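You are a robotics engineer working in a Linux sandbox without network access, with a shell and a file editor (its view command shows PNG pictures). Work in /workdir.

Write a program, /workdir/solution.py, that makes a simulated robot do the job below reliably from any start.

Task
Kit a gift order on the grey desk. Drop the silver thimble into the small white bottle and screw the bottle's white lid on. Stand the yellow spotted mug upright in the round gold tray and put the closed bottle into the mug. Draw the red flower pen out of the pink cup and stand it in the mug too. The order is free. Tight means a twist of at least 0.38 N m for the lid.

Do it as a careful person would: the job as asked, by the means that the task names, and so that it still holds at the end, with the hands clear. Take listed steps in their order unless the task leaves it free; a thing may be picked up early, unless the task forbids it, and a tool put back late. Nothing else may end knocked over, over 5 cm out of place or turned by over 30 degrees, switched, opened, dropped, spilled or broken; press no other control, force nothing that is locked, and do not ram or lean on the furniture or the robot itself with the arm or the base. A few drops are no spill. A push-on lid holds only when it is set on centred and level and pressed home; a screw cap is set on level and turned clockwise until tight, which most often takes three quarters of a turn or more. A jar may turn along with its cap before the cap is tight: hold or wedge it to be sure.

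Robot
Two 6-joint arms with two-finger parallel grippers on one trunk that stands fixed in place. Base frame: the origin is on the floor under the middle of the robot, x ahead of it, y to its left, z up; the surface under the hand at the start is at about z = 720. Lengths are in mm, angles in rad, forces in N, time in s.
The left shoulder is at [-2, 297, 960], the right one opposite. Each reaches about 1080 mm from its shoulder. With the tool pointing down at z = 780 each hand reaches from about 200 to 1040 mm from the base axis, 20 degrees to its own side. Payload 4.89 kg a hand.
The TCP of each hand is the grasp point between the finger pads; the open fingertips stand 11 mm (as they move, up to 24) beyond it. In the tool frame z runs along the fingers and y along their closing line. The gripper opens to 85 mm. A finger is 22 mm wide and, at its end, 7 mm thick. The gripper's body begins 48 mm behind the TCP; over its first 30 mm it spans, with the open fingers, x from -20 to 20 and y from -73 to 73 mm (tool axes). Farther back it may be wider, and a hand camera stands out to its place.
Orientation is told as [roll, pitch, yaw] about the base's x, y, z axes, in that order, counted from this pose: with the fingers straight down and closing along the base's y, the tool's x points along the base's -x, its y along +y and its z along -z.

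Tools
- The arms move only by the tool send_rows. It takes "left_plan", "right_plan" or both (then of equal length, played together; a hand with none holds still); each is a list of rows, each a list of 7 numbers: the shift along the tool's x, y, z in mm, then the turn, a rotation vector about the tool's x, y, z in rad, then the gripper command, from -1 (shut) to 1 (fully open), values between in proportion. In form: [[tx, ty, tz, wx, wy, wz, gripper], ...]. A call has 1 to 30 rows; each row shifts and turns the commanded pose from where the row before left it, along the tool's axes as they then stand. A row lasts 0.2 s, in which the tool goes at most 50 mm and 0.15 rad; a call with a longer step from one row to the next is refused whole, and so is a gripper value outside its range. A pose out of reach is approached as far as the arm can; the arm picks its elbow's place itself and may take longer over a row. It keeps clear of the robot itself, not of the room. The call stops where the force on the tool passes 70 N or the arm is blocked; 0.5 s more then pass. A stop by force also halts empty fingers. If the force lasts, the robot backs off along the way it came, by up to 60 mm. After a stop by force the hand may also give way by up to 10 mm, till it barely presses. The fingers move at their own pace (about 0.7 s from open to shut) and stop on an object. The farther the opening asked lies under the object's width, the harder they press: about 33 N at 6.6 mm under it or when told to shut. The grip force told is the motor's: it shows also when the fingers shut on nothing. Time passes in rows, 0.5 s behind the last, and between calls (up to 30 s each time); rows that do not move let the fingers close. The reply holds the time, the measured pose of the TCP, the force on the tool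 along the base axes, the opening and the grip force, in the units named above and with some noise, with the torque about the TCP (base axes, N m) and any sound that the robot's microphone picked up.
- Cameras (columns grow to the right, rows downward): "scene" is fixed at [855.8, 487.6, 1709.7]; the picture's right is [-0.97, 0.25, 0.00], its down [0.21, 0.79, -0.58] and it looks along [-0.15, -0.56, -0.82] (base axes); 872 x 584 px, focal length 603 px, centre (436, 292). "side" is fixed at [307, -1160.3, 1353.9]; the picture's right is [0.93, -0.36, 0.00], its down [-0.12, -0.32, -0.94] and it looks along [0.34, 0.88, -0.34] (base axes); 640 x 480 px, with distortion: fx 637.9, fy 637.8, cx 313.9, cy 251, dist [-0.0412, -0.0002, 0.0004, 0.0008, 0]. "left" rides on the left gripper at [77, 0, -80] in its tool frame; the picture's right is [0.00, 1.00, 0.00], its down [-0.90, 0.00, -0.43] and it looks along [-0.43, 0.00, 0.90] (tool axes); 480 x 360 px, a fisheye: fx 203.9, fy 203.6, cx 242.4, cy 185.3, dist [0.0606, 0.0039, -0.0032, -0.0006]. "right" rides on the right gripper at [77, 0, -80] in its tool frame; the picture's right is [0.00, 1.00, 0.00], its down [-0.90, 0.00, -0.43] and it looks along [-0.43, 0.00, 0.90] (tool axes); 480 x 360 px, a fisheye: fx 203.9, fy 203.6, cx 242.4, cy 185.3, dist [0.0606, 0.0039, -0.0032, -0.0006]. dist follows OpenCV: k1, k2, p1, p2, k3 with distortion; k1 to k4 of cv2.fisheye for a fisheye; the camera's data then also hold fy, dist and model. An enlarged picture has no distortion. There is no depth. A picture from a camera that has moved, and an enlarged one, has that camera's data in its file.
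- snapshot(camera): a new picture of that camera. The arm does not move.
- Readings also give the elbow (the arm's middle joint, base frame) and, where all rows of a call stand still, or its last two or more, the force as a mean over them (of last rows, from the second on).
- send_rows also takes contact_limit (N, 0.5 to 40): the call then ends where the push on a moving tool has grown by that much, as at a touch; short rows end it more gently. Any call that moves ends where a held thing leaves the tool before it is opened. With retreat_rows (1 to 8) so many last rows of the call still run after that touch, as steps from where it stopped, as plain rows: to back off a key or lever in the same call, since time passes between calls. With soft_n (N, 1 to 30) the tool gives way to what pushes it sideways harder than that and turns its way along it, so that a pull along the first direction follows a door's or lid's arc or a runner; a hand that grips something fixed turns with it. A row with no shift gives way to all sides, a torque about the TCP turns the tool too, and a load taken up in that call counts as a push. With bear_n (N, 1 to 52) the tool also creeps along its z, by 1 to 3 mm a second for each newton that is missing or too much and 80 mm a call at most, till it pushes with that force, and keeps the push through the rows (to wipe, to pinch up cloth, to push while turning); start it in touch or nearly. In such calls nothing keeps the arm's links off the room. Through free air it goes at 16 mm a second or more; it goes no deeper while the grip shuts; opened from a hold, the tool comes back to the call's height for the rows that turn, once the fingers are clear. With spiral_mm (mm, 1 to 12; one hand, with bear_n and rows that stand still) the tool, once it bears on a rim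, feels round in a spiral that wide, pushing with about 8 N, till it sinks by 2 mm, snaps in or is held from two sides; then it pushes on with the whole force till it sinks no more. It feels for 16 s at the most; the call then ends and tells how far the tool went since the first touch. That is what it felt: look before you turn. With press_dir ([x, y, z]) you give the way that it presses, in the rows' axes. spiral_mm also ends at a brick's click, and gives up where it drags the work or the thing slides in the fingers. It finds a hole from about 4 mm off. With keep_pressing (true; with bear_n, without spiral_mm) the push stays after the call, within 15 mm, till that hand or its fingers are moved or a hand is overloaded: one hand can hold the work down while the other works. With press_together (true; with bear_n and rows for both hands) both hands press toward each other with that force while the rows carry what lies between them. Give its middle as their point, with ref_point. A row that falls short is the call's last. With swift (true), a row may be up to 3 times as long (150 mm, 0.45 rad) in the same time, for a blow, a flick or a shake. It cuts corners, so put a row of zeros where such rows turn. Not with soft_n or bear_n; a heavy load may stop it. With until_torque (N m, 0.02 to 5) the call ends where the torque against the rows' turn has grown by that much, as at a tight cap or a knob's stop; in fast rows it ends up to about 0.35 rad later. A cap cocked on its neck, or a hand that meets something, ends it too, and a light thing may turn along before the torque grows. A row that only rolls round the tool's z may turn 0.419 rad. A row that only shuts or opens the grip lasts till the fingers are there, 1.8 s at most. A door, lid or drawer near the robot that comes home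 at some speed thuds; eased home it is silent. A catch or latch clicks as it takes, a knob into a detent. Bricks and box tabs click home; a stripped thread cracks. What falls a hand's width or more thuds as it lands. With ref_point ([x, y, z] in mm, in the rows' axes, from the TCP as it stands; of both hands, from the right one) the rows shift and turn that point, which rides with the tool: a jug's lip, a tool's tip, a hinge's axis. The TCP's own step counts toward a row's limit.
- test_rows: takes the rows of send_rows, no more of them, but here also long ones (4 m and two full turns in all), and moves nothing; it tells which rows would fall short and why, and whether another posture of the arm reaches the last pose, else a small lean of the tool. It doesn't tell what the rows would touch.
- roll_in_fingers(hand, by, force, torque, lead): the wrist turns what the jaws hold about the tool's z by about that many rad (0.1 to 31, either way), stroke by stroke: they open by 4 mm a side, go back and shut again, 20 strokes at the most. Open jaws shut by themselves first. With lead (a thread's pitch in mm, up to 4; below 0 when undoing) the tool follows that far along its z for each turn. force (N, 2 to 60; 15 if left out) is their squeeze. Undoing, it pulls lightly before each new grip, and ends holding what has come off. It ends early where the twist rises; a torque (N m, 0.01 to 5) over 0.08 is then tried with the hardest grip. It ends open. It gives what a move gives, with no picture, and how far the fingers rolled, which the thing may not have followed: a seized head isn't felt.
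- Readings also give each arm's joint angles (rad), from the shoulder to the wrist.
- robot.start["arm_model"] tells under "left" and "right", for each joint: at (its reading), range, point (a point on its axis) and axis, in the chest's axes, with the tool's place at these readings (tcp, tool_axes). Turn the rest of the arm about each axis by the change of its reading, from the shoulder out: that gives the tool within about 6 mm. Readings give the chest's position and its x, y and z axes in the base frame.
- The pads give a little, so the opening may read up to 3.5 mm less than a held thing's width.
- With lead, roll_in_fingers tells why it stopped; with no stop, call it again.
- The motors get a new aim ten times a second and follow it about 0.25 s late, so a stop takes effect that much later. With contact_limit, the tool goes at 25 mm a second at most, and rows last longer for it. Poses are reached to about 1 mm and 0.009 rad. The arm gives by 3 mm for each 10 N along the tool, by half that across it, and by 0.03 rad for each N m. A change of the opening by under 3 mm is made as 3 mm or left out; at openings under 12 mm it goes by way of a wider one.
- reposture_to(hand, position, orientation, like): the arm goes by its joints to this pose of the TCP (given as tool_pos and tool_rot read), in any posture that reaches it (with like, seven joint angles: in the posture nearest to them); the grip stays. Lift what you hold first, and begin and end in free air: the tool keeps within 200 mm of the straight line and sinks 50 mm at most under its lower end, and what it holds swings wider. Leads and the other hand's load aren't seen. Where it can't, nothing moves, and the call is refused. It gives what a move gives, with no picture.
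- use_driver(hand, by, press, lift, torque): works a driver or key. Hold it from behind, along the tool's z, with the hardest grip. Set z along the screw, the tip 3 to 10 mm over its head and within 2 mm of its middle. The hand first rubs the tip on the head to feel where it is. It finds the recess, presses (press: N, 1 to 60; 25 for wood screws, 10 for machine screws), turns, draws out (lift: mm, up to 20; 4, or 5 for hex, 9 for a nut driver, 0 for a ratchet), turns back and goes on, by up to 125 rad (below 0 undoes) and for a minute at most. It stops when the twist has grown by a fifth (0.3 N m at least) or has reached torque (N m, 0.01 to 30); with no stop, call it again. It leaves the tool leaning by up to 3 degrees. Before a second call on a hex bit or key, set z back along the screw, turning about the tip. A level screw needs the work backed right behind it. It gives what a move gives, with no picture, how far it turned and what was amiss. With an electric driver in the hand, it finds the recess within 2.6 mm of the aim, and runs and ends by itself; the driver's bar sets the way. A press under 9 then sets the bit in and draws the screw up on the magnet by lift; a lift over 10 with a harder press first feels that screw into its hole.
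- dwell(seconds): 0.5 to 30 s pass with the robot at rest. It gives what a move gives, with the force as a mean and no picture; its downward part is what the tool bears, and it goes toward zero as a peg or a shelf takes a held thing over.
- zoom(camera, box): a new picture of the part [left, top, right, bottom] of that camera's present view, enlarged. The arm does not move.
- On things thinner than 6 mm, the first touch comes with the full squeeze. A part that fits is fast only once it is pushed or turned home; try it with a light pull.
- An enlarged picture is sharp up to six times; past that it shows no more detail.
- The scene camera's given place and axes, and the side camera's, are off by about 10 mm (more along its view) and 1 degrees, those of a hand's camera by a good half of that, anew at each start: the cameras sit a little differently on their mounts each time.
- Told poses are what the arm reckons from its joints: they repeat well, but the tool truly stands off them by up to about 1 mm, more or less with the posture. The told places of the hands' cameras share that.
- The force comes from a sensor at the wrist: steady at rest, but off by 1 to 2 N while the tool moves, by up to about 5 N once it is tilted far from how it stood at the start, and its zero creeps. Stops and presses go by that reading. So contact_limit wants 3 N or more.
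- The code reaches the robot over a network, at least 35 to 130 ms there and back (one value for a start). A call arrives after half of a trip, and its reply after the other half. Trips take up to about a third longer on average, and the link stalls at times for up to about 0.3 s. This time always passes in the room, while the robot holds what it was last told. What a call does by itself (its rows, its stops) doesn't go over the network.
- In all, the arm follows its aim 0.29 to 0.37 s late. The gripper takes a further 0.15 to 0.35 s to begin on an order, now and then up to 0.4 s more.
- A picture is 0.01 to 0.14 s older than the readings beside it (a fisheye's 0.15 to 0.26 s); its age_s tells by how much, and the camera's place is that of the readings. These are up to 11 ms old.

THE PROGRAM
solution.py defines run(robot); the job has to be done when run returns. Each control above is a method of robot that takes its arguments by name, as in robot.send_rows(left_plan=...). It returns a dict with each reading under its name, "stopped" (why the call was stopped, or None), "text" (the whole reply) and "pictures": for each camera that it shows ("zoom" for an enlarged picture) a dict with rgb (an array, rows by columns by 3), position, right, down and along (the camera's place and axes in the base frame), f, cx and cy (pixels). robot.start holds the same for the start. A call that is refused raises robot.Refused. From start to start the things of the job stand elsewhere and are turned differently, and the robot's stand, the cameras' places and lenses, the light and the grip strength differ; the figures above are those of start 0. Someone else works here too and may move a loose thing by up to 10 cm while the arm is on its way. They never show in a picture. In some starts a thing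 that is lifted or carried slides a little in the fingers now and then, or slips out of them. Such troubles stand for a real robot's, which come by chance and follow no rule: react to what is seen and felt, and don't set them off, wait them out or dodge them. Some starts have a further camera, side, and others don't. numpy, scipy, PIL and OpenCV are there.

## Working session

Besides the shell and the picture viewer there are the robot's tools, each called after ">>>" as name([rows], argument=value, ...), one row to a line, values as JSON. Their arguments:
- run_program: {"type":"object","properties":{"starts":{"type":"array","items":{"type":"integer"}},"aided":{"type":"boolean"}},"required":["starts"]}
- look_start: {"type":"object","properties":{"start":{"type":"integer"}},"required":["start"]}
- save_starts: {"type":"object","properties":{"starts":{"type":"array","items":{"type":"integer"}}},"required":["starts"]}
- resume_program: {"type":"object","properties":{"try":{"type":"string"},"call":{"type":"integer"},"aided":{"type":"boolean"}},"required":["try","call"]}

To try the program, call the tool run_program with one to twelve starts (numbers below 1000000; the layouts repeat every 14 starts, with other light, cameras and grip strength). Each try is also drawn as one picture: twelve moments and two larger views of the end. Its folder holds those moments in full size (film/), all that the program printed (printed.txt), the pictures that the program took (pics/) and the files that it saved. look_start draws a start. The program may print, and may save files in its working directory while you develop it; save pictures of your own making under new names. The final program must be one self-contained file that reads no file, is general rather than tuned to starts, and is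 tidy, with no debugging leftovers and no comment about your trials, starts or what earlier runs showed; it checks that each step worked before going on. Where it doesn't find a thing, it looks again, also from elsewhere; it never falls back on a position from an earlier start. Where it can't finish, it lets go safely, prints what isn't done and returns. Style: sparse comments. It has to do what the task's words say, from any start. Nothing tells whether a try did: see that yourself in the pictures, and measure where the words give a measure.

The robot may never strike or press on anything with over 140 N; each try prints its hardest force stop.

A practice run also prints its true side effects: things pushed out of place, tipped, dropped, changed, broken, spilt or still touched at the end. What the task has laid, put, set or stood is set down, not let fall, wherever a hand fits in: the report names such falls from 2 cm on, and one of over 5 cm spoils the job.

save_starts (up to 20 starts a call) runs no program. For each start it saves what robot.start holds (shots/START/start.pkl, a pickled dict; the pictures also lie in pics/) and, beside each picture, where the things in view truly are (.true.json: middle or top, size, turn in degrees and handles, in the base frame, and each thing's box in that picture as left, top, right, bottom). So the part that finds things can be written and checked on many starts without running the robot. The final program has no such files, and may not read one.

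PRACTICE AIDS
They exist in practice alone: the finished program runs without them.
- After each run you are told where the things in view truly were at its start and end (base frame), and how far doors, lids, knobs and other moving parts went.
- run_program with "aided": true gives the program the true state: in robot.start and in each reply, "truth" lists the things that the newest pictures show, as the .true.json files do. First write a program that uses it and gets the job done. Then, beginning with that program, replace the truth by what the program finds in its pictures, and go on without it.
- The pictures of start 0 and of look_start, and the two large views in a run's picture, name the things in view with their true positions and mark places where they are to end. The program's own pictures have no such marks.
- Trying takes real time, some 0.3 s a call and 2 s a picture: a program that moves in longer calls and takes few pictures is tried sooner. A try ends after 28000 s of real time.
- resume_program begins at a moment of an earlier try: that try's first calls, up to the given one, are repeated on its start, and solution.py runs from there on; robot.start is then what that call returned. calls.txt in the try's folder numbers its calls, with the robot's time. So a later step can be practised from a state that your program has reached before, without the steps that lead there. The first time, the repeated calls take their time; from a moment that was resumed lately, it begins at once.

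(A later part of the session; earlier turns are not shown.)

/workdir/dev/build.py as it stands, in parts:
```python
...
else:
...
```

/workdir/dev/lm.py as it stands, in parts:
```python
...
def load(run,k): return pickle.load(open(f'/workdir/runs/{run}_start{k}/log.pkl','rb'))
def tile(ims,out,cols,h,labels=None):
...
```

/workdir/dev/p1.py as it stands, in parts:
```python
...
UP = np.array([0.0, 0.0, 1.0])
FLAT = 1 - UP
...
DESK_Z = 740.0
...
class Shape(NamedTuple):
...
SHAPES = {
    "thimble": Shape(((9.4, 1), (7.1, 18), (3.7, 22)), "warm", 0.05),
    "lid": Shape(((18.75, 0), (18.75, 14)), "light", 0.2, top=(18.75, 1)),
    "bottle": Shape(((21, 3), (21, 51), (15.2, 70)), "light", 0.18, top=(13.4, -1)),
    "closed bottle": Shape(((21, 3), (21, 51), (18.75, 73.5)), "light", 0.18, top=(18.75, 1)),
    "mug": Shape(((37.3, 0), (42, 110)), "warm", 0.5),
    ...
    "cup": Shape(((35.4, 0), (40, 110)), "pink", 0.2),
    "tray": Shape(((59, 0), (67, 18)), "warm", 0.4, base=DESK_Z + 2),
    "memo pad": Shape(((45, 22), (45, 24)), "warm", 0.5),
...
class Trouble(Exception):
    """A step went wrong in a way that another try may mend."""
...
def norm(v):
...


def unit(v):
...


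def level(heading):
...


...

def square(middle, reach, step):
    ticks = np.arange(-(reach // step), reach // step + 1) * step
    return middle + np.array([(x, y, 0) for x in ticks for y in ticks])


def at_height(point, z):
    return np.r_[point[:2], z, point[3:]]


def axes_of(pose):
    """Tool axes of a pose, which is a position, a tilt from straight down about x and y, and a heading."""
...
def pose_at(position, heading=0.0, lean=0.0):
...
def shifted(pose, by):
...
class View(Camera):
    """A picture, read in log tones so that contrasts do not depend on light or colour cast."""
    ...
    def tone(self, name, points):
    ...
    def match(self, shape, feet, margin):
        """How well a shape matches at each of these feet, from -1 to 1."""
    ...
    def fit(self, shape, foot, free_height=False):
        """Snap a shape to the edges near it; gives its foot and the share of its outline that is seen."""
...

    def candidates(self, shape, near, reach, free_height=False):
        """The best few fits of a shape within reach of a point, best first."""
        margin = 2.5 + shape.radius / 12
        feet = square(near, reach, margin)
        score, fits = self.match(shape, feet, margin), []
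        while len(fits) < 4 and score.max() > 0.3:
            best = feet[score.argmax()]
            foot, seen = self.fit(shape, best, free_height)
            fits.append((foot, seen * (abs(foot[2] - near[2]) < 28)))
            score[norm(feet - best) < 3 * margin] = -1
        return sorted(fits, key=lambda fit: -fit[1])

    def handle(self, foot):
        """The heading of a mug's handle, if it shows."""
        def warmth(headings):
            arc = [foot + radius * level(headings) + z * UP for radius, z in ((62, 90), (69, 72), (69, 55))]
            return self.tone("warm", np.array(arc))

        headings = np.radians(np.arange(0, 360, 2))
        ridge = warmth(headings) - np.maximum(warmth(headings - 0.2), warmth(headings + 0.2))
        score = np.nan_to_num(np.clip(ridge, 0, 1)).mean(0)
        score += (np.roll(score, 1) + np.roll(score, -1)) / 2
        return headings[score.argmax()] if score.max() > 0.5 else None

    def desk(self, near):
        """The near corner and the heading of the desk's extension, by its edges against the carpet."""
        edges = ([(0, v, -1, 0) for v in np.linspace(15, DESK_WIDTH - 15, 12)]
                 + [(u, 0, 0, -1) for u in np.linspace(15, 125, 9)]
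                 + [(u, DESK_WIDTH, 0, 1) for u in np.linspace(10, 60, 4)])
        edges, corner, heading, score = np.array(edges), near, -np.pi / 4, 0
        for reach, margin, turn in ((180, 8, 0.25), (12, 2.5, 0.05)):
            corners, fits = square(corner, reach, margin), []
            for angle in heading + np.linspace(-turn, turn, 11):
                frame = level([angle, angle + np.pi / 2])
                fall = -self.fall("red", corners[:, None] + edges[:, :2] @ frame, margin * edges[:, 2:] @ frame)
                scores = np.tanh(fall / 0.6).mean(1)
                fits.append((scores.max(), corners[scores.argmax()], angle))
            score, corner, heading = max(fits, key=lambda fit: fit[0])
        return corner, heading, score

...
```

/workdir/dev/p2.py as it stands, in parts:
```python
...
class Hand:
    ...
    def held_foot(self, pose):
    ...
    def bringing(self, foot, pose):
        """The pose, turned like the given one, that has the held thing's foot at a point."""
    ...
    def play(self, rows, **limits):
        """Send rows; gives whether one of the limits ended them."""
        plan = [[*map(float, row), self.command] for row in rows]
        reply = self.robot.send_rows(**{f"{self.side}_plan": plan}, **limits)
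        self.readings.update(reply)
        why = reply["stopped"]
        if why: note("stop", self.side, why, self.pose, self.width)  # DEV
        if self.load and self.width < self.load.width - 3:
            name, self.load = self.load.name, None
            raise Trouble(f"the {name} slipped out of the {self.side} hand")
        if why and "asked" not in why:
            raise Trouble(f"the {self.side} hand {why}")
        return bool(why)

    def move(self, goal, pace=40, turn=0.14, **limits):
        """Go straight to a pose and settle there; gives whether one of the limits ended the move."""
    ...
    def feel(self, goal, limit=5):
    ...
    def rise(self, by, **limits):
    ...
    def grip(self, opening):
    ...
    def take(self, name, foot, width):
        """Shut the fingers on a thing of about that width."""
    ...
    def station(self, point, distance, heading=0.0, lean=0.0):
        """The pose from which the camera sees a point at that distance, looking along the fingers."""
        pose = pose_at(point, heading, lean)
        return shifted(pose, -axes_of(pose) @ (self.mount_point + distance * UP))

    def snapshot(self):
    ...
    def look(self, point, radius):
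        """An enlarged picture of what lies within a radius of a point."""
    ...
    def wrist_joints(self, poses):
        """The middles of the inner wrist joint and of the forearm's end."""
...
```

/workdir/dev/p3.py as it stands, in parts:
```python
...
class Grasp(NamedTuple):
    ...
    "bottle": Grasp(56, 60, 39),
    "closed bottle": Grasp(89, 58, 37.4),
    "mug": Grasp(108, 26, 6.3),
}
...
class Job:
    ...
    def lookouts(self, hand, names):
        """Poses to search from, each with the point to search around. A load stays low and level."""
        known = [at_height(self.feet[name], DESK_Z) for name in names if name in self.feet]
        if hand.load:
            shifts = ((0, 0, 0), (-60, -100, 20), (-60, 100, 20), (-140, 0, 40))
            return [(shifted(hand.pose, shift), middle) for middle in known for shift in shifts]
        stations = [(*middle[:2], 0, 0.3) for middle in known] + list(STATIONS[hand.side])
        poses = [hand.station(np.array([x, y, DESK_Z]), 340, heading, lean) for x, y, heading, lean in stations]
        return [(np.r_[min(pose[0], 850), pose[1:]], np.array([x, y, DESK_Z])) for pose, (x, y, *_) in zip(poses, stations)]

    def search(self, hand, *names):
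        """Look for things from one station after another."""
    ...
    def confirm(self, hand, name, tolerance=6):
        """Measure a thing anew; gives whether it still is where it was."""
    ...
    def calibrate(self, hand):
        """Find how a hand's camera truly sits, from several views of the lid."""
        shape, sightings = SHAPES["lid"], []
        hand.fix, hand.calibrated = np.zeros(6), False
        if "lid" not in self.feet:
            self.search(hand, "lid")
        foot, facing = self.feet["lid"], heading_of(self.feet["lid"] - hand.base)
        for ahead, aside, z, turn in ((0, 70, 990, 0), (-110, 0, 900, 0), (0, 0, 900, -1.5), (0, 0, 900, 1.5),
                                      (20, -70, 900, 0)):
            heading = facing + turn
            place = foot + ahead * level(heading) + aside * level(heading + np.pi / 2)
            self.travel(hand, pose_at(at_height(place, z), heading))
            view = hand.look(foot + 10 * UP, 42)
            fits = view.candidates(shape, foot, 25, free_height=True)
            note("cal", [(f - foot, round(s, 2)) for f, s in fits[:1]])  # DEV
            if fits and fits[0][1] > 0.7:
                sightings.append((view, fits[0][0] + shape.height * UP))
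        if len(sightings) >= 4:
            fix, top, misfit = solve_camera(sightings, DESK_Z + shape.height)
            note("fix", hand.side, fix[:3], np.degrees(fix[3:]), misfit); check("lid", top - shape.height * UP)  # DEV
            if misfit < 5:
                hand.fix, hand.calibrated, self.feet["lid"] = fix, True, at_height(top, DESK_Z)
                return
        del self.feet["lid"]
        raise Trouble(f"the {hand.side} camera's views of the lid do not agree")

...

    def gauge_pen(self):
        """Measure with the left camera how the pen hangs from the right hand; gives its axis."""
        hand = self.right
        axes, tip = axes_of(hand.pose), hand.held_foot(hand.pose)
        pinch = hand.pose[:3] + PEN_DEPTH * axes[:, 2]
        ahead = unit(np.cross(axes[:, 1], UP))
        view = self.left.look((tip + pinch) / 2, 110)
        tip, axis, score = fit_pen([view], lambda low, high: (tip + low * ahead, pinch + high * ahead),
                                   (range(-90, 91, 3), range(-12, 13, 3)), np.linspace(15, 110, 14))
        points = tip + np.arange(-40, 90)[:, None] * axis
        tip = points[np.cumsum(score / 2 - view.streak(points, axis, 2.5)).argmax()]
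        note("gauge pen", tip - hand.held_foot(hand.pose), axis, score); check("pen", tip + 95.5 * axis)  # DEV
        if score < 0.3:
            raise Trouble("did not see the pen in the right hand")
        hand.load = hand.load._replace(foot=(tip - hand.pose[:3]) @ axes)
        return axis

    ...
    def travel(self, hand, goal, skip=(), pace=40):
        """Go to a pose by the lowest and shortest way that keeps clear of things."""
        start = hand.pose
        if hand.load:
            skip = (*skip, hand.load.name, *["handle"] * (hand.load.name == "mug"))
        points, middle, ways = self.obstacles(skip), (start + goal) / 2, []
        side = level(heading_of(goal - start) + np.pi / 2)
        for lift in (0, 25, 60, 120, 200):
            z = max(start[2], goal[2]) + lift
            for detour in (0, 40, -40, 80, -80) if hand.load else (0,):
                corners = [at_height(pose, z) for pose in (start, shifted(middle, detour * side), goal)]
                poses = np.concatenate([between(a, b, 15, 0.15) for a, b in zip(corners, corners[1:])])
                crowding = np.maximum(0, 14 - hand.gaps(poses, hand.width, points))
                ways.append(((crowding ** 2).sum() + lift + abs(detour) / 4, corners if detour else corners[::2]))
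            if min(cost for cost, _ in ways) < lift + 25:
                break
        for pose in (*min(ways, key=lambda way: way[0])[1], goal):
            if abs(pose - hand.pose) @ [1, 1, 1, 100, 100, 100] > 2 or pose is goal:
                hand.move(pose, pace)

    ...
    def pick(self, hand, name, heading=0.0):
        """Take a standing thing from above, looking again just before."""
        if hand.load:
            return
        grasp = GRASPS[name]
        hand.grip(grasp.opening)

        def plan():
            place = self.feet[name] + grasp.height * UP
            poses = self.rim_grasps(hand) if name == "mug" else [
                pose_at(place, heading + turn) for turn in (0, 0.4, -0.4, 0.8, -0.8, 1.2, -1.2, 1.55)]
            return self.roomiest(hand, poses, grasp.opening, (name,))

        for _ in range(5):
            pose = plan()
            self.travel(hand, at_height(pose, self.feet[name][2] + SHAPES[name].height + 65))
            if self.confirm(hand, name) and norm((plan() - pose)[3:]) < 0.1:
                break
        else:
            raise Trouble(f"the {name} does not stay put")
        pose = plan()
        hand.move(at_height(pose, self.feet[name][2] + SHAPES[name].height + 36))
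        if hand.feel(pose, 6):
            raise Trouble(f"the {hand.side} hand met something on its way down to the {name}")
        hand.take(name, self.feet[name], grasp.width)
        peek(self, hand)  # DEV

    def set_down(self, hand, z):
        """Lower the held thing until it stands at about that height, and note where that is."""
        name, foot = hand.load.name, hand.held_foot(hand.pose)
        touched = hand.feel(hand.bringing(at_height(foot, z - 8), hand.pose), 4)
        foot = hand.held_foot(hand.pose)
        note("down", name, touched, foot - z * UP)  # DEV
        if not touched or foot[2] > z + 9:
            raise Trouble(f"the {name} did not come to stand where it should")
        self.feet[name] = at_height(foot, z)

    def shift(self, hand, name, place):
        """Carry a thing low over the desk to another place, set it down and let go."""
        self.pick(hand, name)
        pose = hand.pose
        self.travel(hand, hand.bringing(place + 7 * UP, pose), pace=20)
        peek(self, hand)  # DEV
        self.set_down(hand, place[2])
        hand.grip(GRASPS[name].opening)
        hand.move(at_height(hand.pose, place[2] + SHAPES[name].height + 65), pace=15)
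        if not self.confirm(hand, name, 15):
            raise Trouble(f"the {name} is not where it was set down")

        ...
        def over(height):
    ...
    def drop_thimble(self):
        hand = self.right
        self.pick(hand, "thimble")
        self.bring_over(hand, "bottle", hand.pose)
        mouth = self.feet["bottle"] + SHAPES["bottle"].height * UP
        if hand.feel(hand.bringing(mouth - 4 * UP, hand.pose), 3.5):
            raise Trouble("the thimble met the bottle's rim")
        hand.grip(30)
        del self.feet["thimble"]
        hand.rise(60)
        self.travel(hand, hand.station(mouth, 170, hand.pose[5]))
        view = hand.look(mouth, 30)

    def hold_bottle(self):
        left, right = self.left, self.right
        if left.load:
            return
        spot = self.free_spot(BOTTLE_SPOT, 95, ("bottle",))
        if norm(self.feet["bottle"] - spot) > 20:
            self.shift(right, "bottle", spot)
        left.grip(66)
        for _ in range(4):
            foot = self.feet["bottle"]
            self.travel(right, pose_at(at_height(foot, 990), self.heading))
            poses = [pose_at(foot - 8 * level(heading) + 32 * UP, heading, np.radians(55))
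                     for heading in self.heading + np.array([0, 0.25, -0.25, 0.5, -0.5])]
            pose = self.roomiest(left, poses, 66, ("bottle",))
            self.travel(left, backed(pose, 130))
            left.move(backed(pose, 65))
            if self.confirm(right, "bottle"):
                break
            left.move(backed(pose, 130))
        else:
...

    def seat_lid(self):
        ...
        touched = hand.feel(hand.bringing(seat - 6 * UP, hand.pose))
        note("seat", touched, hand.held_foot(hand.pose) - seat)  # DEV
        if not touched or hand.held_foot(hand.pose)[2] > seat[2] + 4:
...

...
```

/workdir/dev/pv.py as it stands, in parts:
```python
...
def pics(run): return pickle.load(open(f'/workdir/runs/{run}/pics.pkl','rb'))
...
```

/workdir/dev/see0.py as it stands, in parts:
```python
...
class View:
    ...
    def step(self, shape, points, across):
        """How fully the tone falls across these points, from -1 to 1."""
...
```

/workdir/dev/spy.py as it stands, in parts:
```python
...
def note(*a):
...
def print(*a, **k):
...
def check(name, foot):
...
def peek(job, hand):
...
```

```bash
cd /workdir/dev; cat > dg.py <<'E'
import sys,re,glob,numpy as np
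num=lambda s:[float(x) for x in re.findall(r'-?\d+\.?\d*',s)]
pat=sys.argv[2] if len(sys.argv)>2 else None
for d in sorted(glob.glob(f'/workdir/runs/{sys.argv[1]}*'),key=lambda d:num(d)[-2:]):
    print('==',d.split('/')[-1]);L=open(d+'/log.txt').read().splitlines();step=''
    for l in L:
        if 'STEP' in l: step=l.split()[-1]
        body=l.split(' ',2)[2].strip();show=False
        if pat: show=re.search(pat,l)
        elif '!!' in l or 'LOST' in l or 'SLID' in l: show=True
        elif body.startswith('err'):
            e=num(body[body.index('['):body.index(']')]);show=np.linalg.norm(e)>(6 if 'pen' in body else 2.5)
        elif body.startswith('sight'):
            m=re.search(r'\(\(\[(.*?)\] ([\d.]+)',body);show=(not m) or (np.linalg.norm(num(m[1]))>6 and step!='survey') or float(m[2])<0.65
        elif body.startswith('peek'):
            v=num(body);show=np.linalg.norm(v[4:7])>2.5 or v[7]<0.55
        elif body.startswith('stop'): show='asked' not in body
        elif body.startswith('down'): show=abs(num(body)[2])>2.5
        if show: print(' ',step[:9],re.sub(r'\.00\b','',l)[:int(sys.argv[3]) if len(sys.argv)>3 else 170])
E
python3 dg.py 015; python3 dg.py 015 ' pen |take mug|served' 150 | grep -v "moved\|err"
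```

```text
== 015_start1
  survey 7 t10    err lid [2.6 1.7] tilt 0 z (740 755)
  survey 38 t61 !! survey: the left hand does not reach [ 785.0  -50.0 1060.0]
  survey 44 t67 !! survey: the left hand does not reach [ 785.0  -50.0 1059.0]
  survey 50 t73 !! survey: the left hand does not reach [ 785.0  -50.0 1057.0]
  survey 51 t73 !! Not done
== 015_start2
  survey 8 t12    err lid [3.2 -2.8] tilt 0 z (740 755)
  survey 62 t97 sight left tray [868.6 102.0 742.0] (([-0.06 0.85 0] 0.64))
  survey 68 t104 sight left tray [868.5 102.5 742.0] (([-1.9 -0.1 0.0] 0.58))
  survey 69 t104 sight left tray [868.5 102.5 742.0] (([-1.7 -0.3 0.0] 0.62))
  drop_thim 119 t172 peek thimble [-0.88 -0.04 -0] 0.75 [1.6 -0.1 -3.0] 0.85
  stand_pen 307 t494    err mug [0.9 -2.8] tilt 0 z (740 850)
  stand_pen 316 t504    err mug [1.1 -2.5] tilt 0 z (740 850)
  serve_mug 341 t548 sight left tray [868.3 102.4 742.0] (([0.7 1.4 0.0] 0.61))
  serve_mug 354 t565 peek mug [-0.26 -0.47 0.12] 0.47 [-0.51 -0.33 0.36] 0.49
  serve_mug 360 t573 peek mug [-2.2 -0.0 1.2] 0.38 [-4.7 1.2 3.3] 0.39
== 015_start3
  survey 80 t115    err tray [2.5 1.7] tilt 0 z (742 761)
  stand_pen 310 t488    err mug [1.0 -2.3] tilt 0 z (740 850)
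  serve_mug 346 t543 sight left tray [905.2 106.0 742.0] (([-0.9 2.5 0.0] 0.58))
  serve_mug 357 t553    err tray [2.3 1.3] tilt 0 z (742 761)
  serve_mug 370 t572 peek mug [-1.9 -1.3 1.0] 0.36 [-2.0 -0.4 2.0] 0.43
  serve_mug 375 t580 sight left tray [907.3 107.3 742.0] (([-4.8 -1.8 0.0] 0.60))
  serve_mug 376 t580 peek mug [1.2 -2.9 -0.8] 0.29 [-3.5 0.1 3.7] 0.35
  serve_mug 381 t588 sight left served mug [902.4 105.4 747.0] (([-1.3 -1.3 0.0] 0.60) ([-1.0 -1.4 0.0] 0.60))
  serve_mug 382 t588 sight left tray [902.6 105.5 742.0] (([2.2 0.8 0.0] 0.60))
== 015_start4
  survey 7 t10    err lid [6.6 -3.1] tilt 0 z (740 755)
  drop_thim 94 t135 peek thimble [0.4 1.3 0.0] 0.72 [2.5 2.2 -3.6] 0.58
  hold_bott 117 t168 peek bottle [-5.6 1.5 -0.1] 0.44 [-6.8 -0.4 6.1] 0.94
  hold_bott 117 t168    err bottle [-5.5 4.7] tilt 1 z (740 812)
  hold_bott 118 t169 down bottle True [591.2 -174.0 7.4]
  hold_bott 121 t173 sight right bottle [591.2 -174.0 740.0] (([6.6 -5.2 0.0] 1) ([6.6 -5.2 0.0] 1))
  stage_mug 216 t336 peek mug [-0.61 0.98 -0.05] 0.49 [-3.3 1.7 4.3] 0.46
  stand_bot 235 t360 peek closed bottle [3.1 2.4 -0.0] 0.65 [-1.3 2.0 6.4] 0.53
  stand_bot 235 t360    err closed bottle [3.0 -0.2] tilt 3 z (865 939)
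  stand_bot 240 t372 down closed bottle True [665.6 -63.2 4.3]
  serve_mug 348 t532 peek mug [1.3 -0.6 -0.7] 0.39 [-1.8 0.1 1.3] 0.35
  serve_mug 357 t544 sight left tray [803.3 45.8 742.0] (([-3.3 -0.1 0.0] 0.60))
  serve_mug 357 t544    err tray [-3.0 1.7] tilt 0 z (742 761)
  serve_mug 358 t544 peek mug [7.2 5.8 -4.3] 0.33 [0.1 1.0 2.5] 0.36
  serve_mug 364 t553    err served mug [-2.3 2.6] tilt 0 z (746 856)
== 015_start5
  survey 6 t8    err lid [-3.5 -2.4] tilt 0 z (740 755)
  survey 32 t52 !! survey: the left hand does not reach [ 817.0  -13.0 1060.0]
  survey 37 t56 !! survey: the left hand does not reach [ 817.0  -13.0 1058.0]
  survey 44 t64 !! survey: the left hand does not reach [ 817.0  -13.0 1056.0]
  survey 45 t64 !! Not done
== 015_start6
  survey 8 t12    err lid [6.4 -7.5] tilt 0 z (740 755)
  seat_lid 175 t244 peek lid [-3.3 -1.1 -0.0] 0.65 [0.3 0.3 -5.7] 0.92
  serve_mug 371 t555 peek mug [-1.9 2.3 0.9] 0.29 [-1.5 1.0 1.8] 0.38
  serve_mug 377 t564    err tray [-2.6 0.4] tilt 0 z (742 761)
  serve_mug 378 t564 peek mug [-2.7 3.4 1.3] 0.22 [-2.3 1.9 2.4] 0.28
  serve_mug 378 t564    err mug [-3.2 -0.0] tilt 4 z (767 888)
  serve_mug 383 t572 sight left served mug [925.3 74.2 747.0] (([1.7 1.9 0.0] 0.64) ([-15.6 10.3 0.0] 0.10))
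  serve_mug 383 t572    err served mug [-3.4 2.2] tilt 0 z (746 856)
== 015_start1
  survey 39 t61 scene ((thimble (686 -120 751) 0) (calcium bottle (755 -285 775) 0) (mug (931 -294 795) 0) (flower pen (909 -494 830) 29) (lid (743 -106 747) 0
  survey 45 t67 scene ((thimble (686 -120 751) 0) (calcium bottle (755 -285 775) 0) (mug (931 -294 795) 0) (flower pen (909 -494 830) 29) (lid (743 -106 747) 0
  survey 51 t73 scene ((thimble (686 -120 751) 0) (calcium bottle (755 -285 775) 0) (mug (931 -294 795) 0) (flower pen (909 -494 830) 29) (lid (743 -106 747) 0
== 015_start2
  stage_mug 233 t374 take mug 7.50 35
  stand_pen 285 t454 pen cup [20.3 19.3 5.0] [-0.39 -0.26 0.88] 0.45
  stand_pen 288 t460 pen cup [20.4 19.2 5.0] [-0.39 -0.26 0.88] 0.37
  stand_pen 292 t468 take pen 8.40 34.80
  stand_pen 306 t494 gauge pen [-2.6 0.0 0.0] [0.01 0 1] 0.72
  stand_pen 315 t504 gauge pen [0.10 -0 0] [0.18 -0.01 0.98] 0.61
  stand_pen 320 t515 pen down True [-0.90 0.15 -0.05]
  stand_pen 331 t532 pen mug [-19.7 -19.9 5.0] [0.39 0 0.92] 0.52
  serve_mug 353 t565 take mug 4.10 32.40
  serve_mug 365 t581 sight left served mug [867.9 103.1 747.0] (([-2.8 -1.0 0.0] 0.86) ([-21.6 -19.3 0.0] 0.32))
== 015_start3
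  stage_mug 235 t368 take mug 7.60 37.80
  stand_pen 287 t448 pen cup [20.4 19.2 5.0] [-0.39 -0.26 0.88] 0.43
  stand_pen 291 t455 pen cup [20.4 19.2 5.0] [-0.39 -0.26 0.88] 0.37
  stand_pen 295 t462 take pen 8.40 38.10
  stand_pen 309 t488 gauge pen [-2.1 -0.0 0.0] [0.02 -0 1] 0.71
  stand_pen 317 t497 gauge pen [-0.62 -0 0] [0.18 0.02 0.98] 0.62
  stand_pen 321 t506 pen down True [-1.6 -0.6 0.0]
  stand_pen 336 t527 pen mug [-8.3 -26.7 5.0] [0.33 0.12 0.93] 0.53
  serve_mug 369 t572 take mug 5.20 36.50
  serve_mug 381 t588 sight left served mug [902.4 105.4 747.0] (([-1.3 -1.3 0.0] 0.60) ([-1.0 -1.4 0.0] 0.60))
== 015_start4
  stage_mug 209 t326 take mug 7.70 40.90
  stand_pen 266 t409 pen cup [20.9 18.6 5.0] [-0.40 -0.26 0.88] 0.44
  stand_pen 272 t419 pen cup [21.0 18.5 5.0] [-0.40 -0.26 0.88] 0.37
  stand_pen 277 t428 take pen 8.30 40.90
  stand_pen 292 t454 gauge pen [-1.9 0.0 -4.0] [0.02 -0 1] 0.68
  stand_pen 301 t464 gauge pen [-0.25 -0 0] [0.17 0.09 0.98] 0.67
  stand_pen 308 t470 gauge pen [0.13 0 0] [0.15 0.12 0.98] 0.66
  stand_pen 312 t480 pen down True [0.1 0.6 -4.6]
  stand_pen 325 t498 pen mug [1.4 -28.0 5.0] [0.28 0.27 0.92] 0.49
  serve_mug 347 t532 take mug 4.40 38.50
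  serve_mug 364 t553 sight left served mug [799.6 46.5 747.0] (([-0.8 3.8 0.0] 0.92) ([-0.8 3.8 0.0] 0.92))
== 015_start5
  survey 33 t52 scene ((thimble (696 -177 751) 0) (calcium bottle (850 -116 775) 0) (mug (966 -259 795) 0) (flower pen (944 -459 830) 29) (lid (778 -71 747) 0)
  survey 38 t56 scene ((thimble (696 -177 751) 0) (calcium bottle (850 -116 775) 0) (mug (966 -259 795) 0) (flower pen (944 -459 830) 29) (lid (778 -71 747) 0)
  survey 45 t64 scene ((thimble (696 -177 751) 0) (calcium bottle (850 -116 775) 0) (mug (966 -259 795) 0) (flower pen (944 -459 830) 29) (lid (778 -71 747) 0)
== 015_start6
  stage_mug 224 t341 take mug 7.70 40.20
  stand_pen 285 t429 pen cup [20.5 19.1 5.0] [-0.39 -0.26 0.88] 0.44
  stand_pen 292 t440 pen cup [20.6 18.9 5.0] [-0.39 -0.26 0.88] 0.37
  stand_pen 295 t446 take pen 8.40 40
  stand_pen 315 t478 gauge pen [-3.0 0.0 -3.0] [0.02 0 1] 0.69
  stand_pen 326 t490 gauge pen [0.10 0 0] [0.19 0.01 0.98] 0.64
  stand_pen 331 t494 gauge pen [-0.35 0.01 0] [0.18 -0.04 0.98] 0.62
  stand_pen 335 t503 pen down True [-1.8 0.2 -3.1]
  stand_pen 348 t521 pen mug [-18.2 -21.3 5.0] [0.32 -0.06 0.95] 0.53
  serve_mug 370 t555 take mug 4 37
  serve_mug 383 t572 sight left served mug [925.3 74.2 747.0] (([1.7 1.9 0.0] 0.64) ([-15.6 10.3 0.0] 0.10))
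```

```bash
cd /workdir/dev; python3 - <<'E'
s=open('p1.py').read()
a=s.index('    def candidates(');b=s.index('    def handle(')
s=s[:a]+'''    def candidates(self, shape, near, reach, free_height=False, plane=np.eye(3)[:2]):
        """The best few fits of a shape within reach of a point, best first."""
        margin = 2.5 + shape.radius / 12
        feet = near + square(reach, margin) @ plane
        score, fits = self.match(shape, feet, margin), []
        while len(fits) < 4 and score.max() > 0.3:
            best = feet[score.argmax()]
            foot, seen = self.fit(shape, best, free_height)
            fits.append((foot, seen * (abs(foot[2] - near[2]) < 28)))
            score[norm(feet - best) < 3 * margin] = -1
        return sorted(fits, key=lambda fit: -fit[1])

'''+s[b:]
a=s.index('def square(');b=s.index('def at_height')
s=s[:a]+'''def square(reach, step):
    return step * np.array(list(product(np.arange(-(reach // step), reach // step + 1), repeat=2)))


'''+s[b:]
s=s.replace('square(corner, reach, margin), []','corner + square(reach, margin) @ np.eye(3)[:2], []')
open('p1.py','w').write(s)

s=open('p2.py').read()
s=s.replace('''        return shifted(pose, -axes_of(pose) @ (self.mount_point + distance * UP))
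''','''        return self.in_reach(shifted(pose, -axes_of(pose) @ (self.mount_point + distance * UP)))

    def in_reach(self, pose):
        while norm(self.wrist_joints(pose)[0] - self.base) > 795:
            pose = shifted(pose, 5 * unit(self.base - pose[:3]) * FLAT)
        return pose
''')
open('p2.py','w').write(s)

s=open('p3.py').read()
s=s.replace('Grasp(89, 58, 37.4)','Grasp(86, 58, 37.4)').replace('Grasp(108, 26, 6.3)','Grasp(108, 26, 6)')
s=s.replace('''        poses = [hand.station(np.array([x, y, DESK_Z]), 340, heading, lean) for x, y, heading, lean in stations]
        return [(np.r_[min(pose[0], 850), pose[1:]], np.array([x, y, DESK_Z])) for pose, (x, y, *_) in zip(poses, stations)]
''','''        return [(hand.station(np.array([x, y, DESK_Z]), 340, heading, lean), np.array([x, y, DESK_Z]))
                for x, y, heading, lean in stations]
''')
s=s.replace('self.travel(hand, pose_at(at_height(place, z), heading))','self.travel(hand, hand.in_reach(pose_at(at_height(place, z), heading)))')
s=s.replace('''            z = max(start[2], goal[2]) + lift
''','''            z = (max if hand.load else min)(start[2], goal[2]) + lift
''').replace('corners = [at_height(pose, z) for pose in','corners = [at_height(pose, max(pose[2], z)) for pose in')
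s=s.replace('''    def gauge_pen(self''','''    def gauge(self, hand):
        """Measure how the held thing sits in the fingers; gives whether it has slid."""
        name, foot, axes = hand.load.name, hand.held_foot(hand.pose), axes_of(hand.pose)
        if name == "mug":
            return False
        shape = SHAPES[name]
        view = hand.look(foot + 0.7 * shape.height * UP, shape.radius + 25)
        fits = view.candidates(shape, foot, 12, free_height=True, plane=axes.T[::2])
        note("gauge", name, [((f - foot) @ axes, s) for f, s in fits[:2]]); check(name, foot)  # DEV
        if not fits or fits[0][1] < 0.55 or norm(fits[0][0] - foot) < 2.5:
            return False
        hand.load = hand.load._replace(foot=(fits[0][0] - hand.pose[:3]) @ axes * [1, 0, 1])
        note("SLID", name, (fits[0][0] - foot) @ axes, fits[0][1]); check(name, hand.held_foot(hand.pose))  # DEV
        return True

    def gauge_pen(self''')
s=s.replace('''        hand.take(name, self.feet[name], grasp.width)
        peek(self, hand)  # DEV
''','''        hand.take(name, self.feet[name], grasp.width)
''')
s=s.replace('''        self.travel(hand, hand.bringing(place + 7 * UP, pose), pace=20)
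        peek(self, hand)  # DEV
''','''        self.travel(hand, hand.bringing(place + 12 * UP, pose), pace=20)
        self.gauge(hand)
''')
s=s.replace('''                peek(self, hand)  # DEV
                hand.move(over(12), pace=20)
''','''                self.gauge(hand)
                hand.move(over(12), pace=20)
                if self.gauge(hand):
                    hand.move(over(12))
''')
s=s.replace('foot[2] > z + 9','foot[2] > z + 14').replace('at_height(foot, z - 8)','at_height(foot, z - 12)')
open('p3.py','w').write(s)
E
python3 build.py; python3 - <<'E'
import pickle,sys
sys.path.insert(0,'/workdir/dev')
from lm import tile
ims=[];lab=[]
for k,cs in((2,(61,62,68,341)),(3,(346,375,381)),(4,(94,117,235)),(6,(175,378))):
    P,_=pickle.load(open(f'/workdir/runs/015_start{k}/pics.pkl','rb'))
    for p in P:
        if p[0] in cs: ims.append(p[2]['rgb']);lab.append(f'{k}:{p[0]}')
tile(ims,'/tmp/a.jpg',6,290,lab)
E
```

```text
(no output)
```

View /tmp/a.jpg

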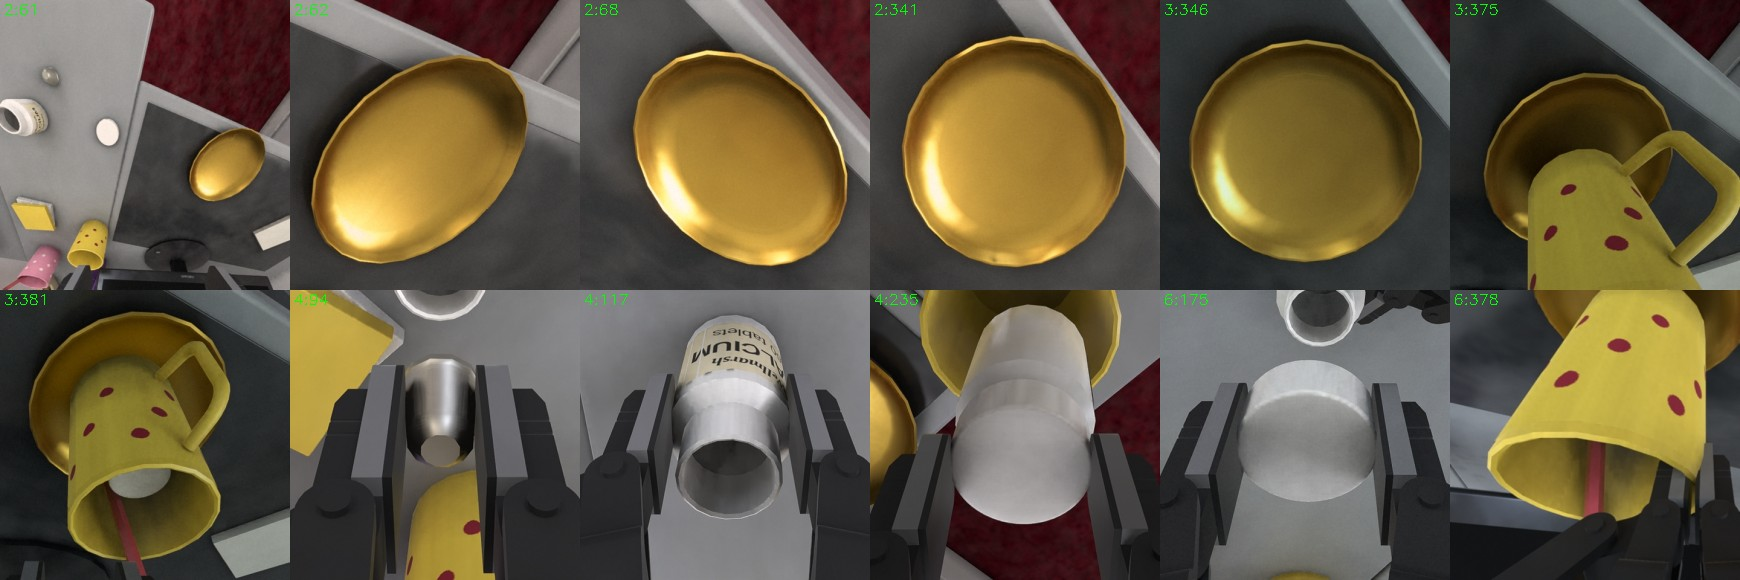

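```bash
cd /workdir/dev; cat > t11.py <<'E'
import pickle,re
exec(open('p1.py').read())
from lm import tile
np.set_printoptions(precision=1,suppress=True,linewidth=200)
D=[];ims=[];lab=[]
for k in(2,3,4,6):
    P,(d,H)=pickle.load(open(f'/workdir/runs/015_start{k}/pics.pkl','rb'));P={p[0]:p for p in P};L=open(f'/workdir/runs/015_start{k}/log.txt').read()
    for c in sorted(set(map(int,re.findall(r'(\d+) t\d+ sight left tray',L))))[-4:]:
        D.append((View(P[c][2],H[0][0]),at_height(np.array(P[c][3]['coin dish']['centre'],float),742)))
    c=int(re.search(r'(\d+) t\d+ STEP hold_bottle',L)[1]);ims.append(P[c][2]['rgb']);lab.append(k)
    c=int(re.search(r'(\d+) t\d+ STEP seat_lid',L)[1]);ims.append(P[c][2]['rgb']);lab.append(k)
    c=int(re.search(r'(\d+) t\d+ STEP stand_pen',L)[1]);ims.append(P[c][2]['rgb']);lab.append(k)
tile(ims,'/tmp/a.jpg',6,260,lab)
for r,h,c in((67,18,.4),(66,18,.4),(65.5,18,.3),(66,17,.25),(66.5,18,.25)):
    sh=Shape(((59,0),(r,h)),'warm',c,base=742);F=[(v.candidates(sh,t,12)[0],t) for v,t in D]
    print(r,h,c,np.array([f[1]*100 for f,t in F]).round().astype(int),np.array([norm(f[0]-t) for f,t in F]).max().round(1))
E
python3 t11.py
```

```text
67 18 0.4 [65 74 68 75 67 79 60 60 74 76 60 74 85 71 69 76] 3.4
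66 18 0.4 [51 53 50 62 51 50 53 51 57 50 50 64 65 56 53 68] 5.9
65.5 18 0.3 [50 51 51 57 51 57 53 54 56 49 51 57 58 54 51 69] 6.7
66 17 0.25 [50 53 53 62 54 47 56 61 57 50 53 61 58 54 53 72] 5.6
66.5 18 0.25 [57 64 62 75 56 62 57 64 62 57 58 76 82 65 68 81] 4.3
```

View /tmp/a.jpg

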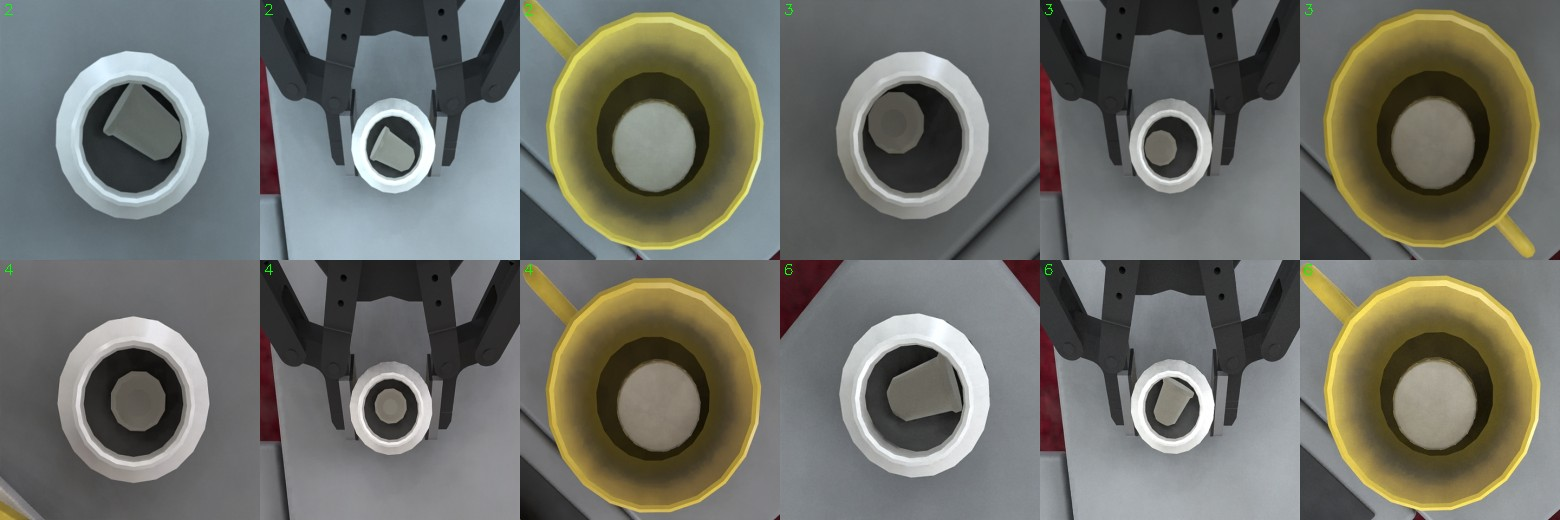

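```bash
cd /workdir/dev; sed -i 's/for r,h,c in.*/for r,h,c in((68,18,.4),(68.7,18,.4),(69.5,18,.4),(68.5,19,.4)):/' t11.py; python3 t11.py; cat > t12.py <<'E'
import pickle,re
exec(open('p1.py').read())
from lm import load
import t2
np.set_printoptions(precision=2,suppress=True,linewidth=200)
def stat(v,foot):
    g=square(11,1.5);g=g[norm(g)<11.5];p=foot+70*UP+g@np.eye(3)[:2]
    return np.array([np.diff(np.percentile(v.tone(t,p),[15,88]))[0] for t in('light','warm')]), np.round(norm((v.eye-foot)[:2]))
for k in(2,3,4,6):
    P,(d,H)=pickle.load(open(f'/workdir/runs/015_start{k}/pics.pkl','rb'));P={p[0]:p for p in P};L=open(f'/workdir/runs/015_start{k}/log.txt').read()
    for st in('hold_bottle','seat_lid'):
        c=int(re.search(r'(\d+) t\d+ STEP '+st,L)[1]);f=at_height(np.array(P[c][3]['calcium bottle']['centre'],float),740)
        print(k,'full',stat(View(P[c][2],H[1][0]),f))
    for c in map(int,re.findall(r'(\d+) t\d+ sight right bottle',L[:L.index('STEP hold')])):
        f=at_height(np.array(P[c][3]['calcium bottle']['centre'],float),740);print(k,'   empty',stat(View(P[c][2],H[1][0]),f))
E
python3 t12.py
```

```text
68 18 0.4 [100  97  69  76  97  99  68  72  96  90  69  72 100 100  72  81] 2.2
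68.7 18 0.4 [100 100  69  75 100 100  68  74 100 100  69  71 100 100  72  82] 2.4
69.5 18 0.4 [100  99  69  76 100 100  68  72 100 100  71  74  96  94  72  83] 3.2
68.5 19 0.4 [100 100  69  75 100 100  68  74 100  99  71  71 100 100  72  82] 2.7
2 full (array([0.87, 0.08]), np.float64(4.0))
2 full (array([1.08, 0.08]), np.float64(5.0))
2    empty (array([0.33, 0.01]), np.float64(15.0))
2    empty (array([0.6 , 0.01]), np.float64(80.0))
3 full (array([0.88, 0.09]), np.float64(5.0))
3 full (array([1.02, 0.08]), np.float64(5.0))
3    empty (array([0.65, 0.02]), np.float64(161.0))
3    empty (array([0.56, 0.02]), np.float64(80.0))
4 full (array([1.15, 0.07]), np.float64(5.0))
4 full (array([1.08, 0.07]), np.float64(5.0))
4    empty (array([0.65, 0.02]), np.float64(135.0))
4    empty (array([0.63, 0.03]), np.float64(81.0))
6 full (array([0.77, 0.09]), np.float64(8.0))
6 full (array([0.85, 0.09]), np.float64(7.0))
6    empty (array([0.57, 0.02]), np.float64(108.0))
6    empty (array([0.6 , 0.02]), np.float64(84.0))
```

```bash
cd /workdir/dev; python3 - <<'E'
s=open('p1.py').read()
s=s.replace('(67, 18)','(68.5, 18)')
s=s.replace('''    def handle(self''','''    def filled(self, foot):
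        """Whether something shows against the plain inside of the open bottle, seen from above."""
        grid = square(11, 1.5)
        mouth = foot + SHAPES["bottle"].height * UP + grid[norm(grid) < 11.5] @ np.eye(3)[:2]
        low, high = np.percentile(self.tone("light", mouth) + 10 * self.tone("warm", mouth), [15, 88])
        note("filled", high - low)  # DEV
        return high - low > 1.15

    def handle(self''')
open('p1.py','w').write(s)
s=open('p2.py').read()
s=s.replace('self.width < self.load.width - 3','self.width < 0.6 * self.load.width')
open('p2.py','w').write(s)
s=open('p3.py').read()
a=s.index('        mouth = self.feet["bottle"] + SHAPES');b=s.index('    def hold_bottle')
s=s[:a]+'''        mouth, over = self.feet["bottle"] + SHAPES["bottle"].height * UP, hand.pose
        # The thimble may have slid along the fingers' faces, so feel for the mouth that way.
        for offset in (0, -5, 5, -10, 10):
            pose = shifted(over, offset * level(over[5]))
            hand.move(pose)
            if not hand.feel(at_height(pose, mouth[2] + 25), 3.5):
                break
            note("SLID? thimble on rim", hand.pose[2] - mouth[2])  # DEV
            hand.move(pose)
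        else:
            raise Trouble("the thimble does not go into the bottle's mouth")
        hand.grip(30)
        hand.rise(60)
        self.travel(hand, hand.station(mouth, 170, hand.pose[5]))
        self.confirm(hand, "bottle")
        if not hand.look(mouth, 30).filled(self.feet["bottle"]):
            raise Trouble("the thimble is not in the bottle")
        del self.feet["thimble"]

'''+s[b:]
s=s.replace('if name == "mug":\n            return False','if name in ("thimble", "mug"):\n            return False')
s=s.replace('''        note("seat", touched''','''        self.gauge(hand)
        note("seat", touched''')
open('p3.py','w').write(s)
E
python3 build.py
```

```text
(no output)
```

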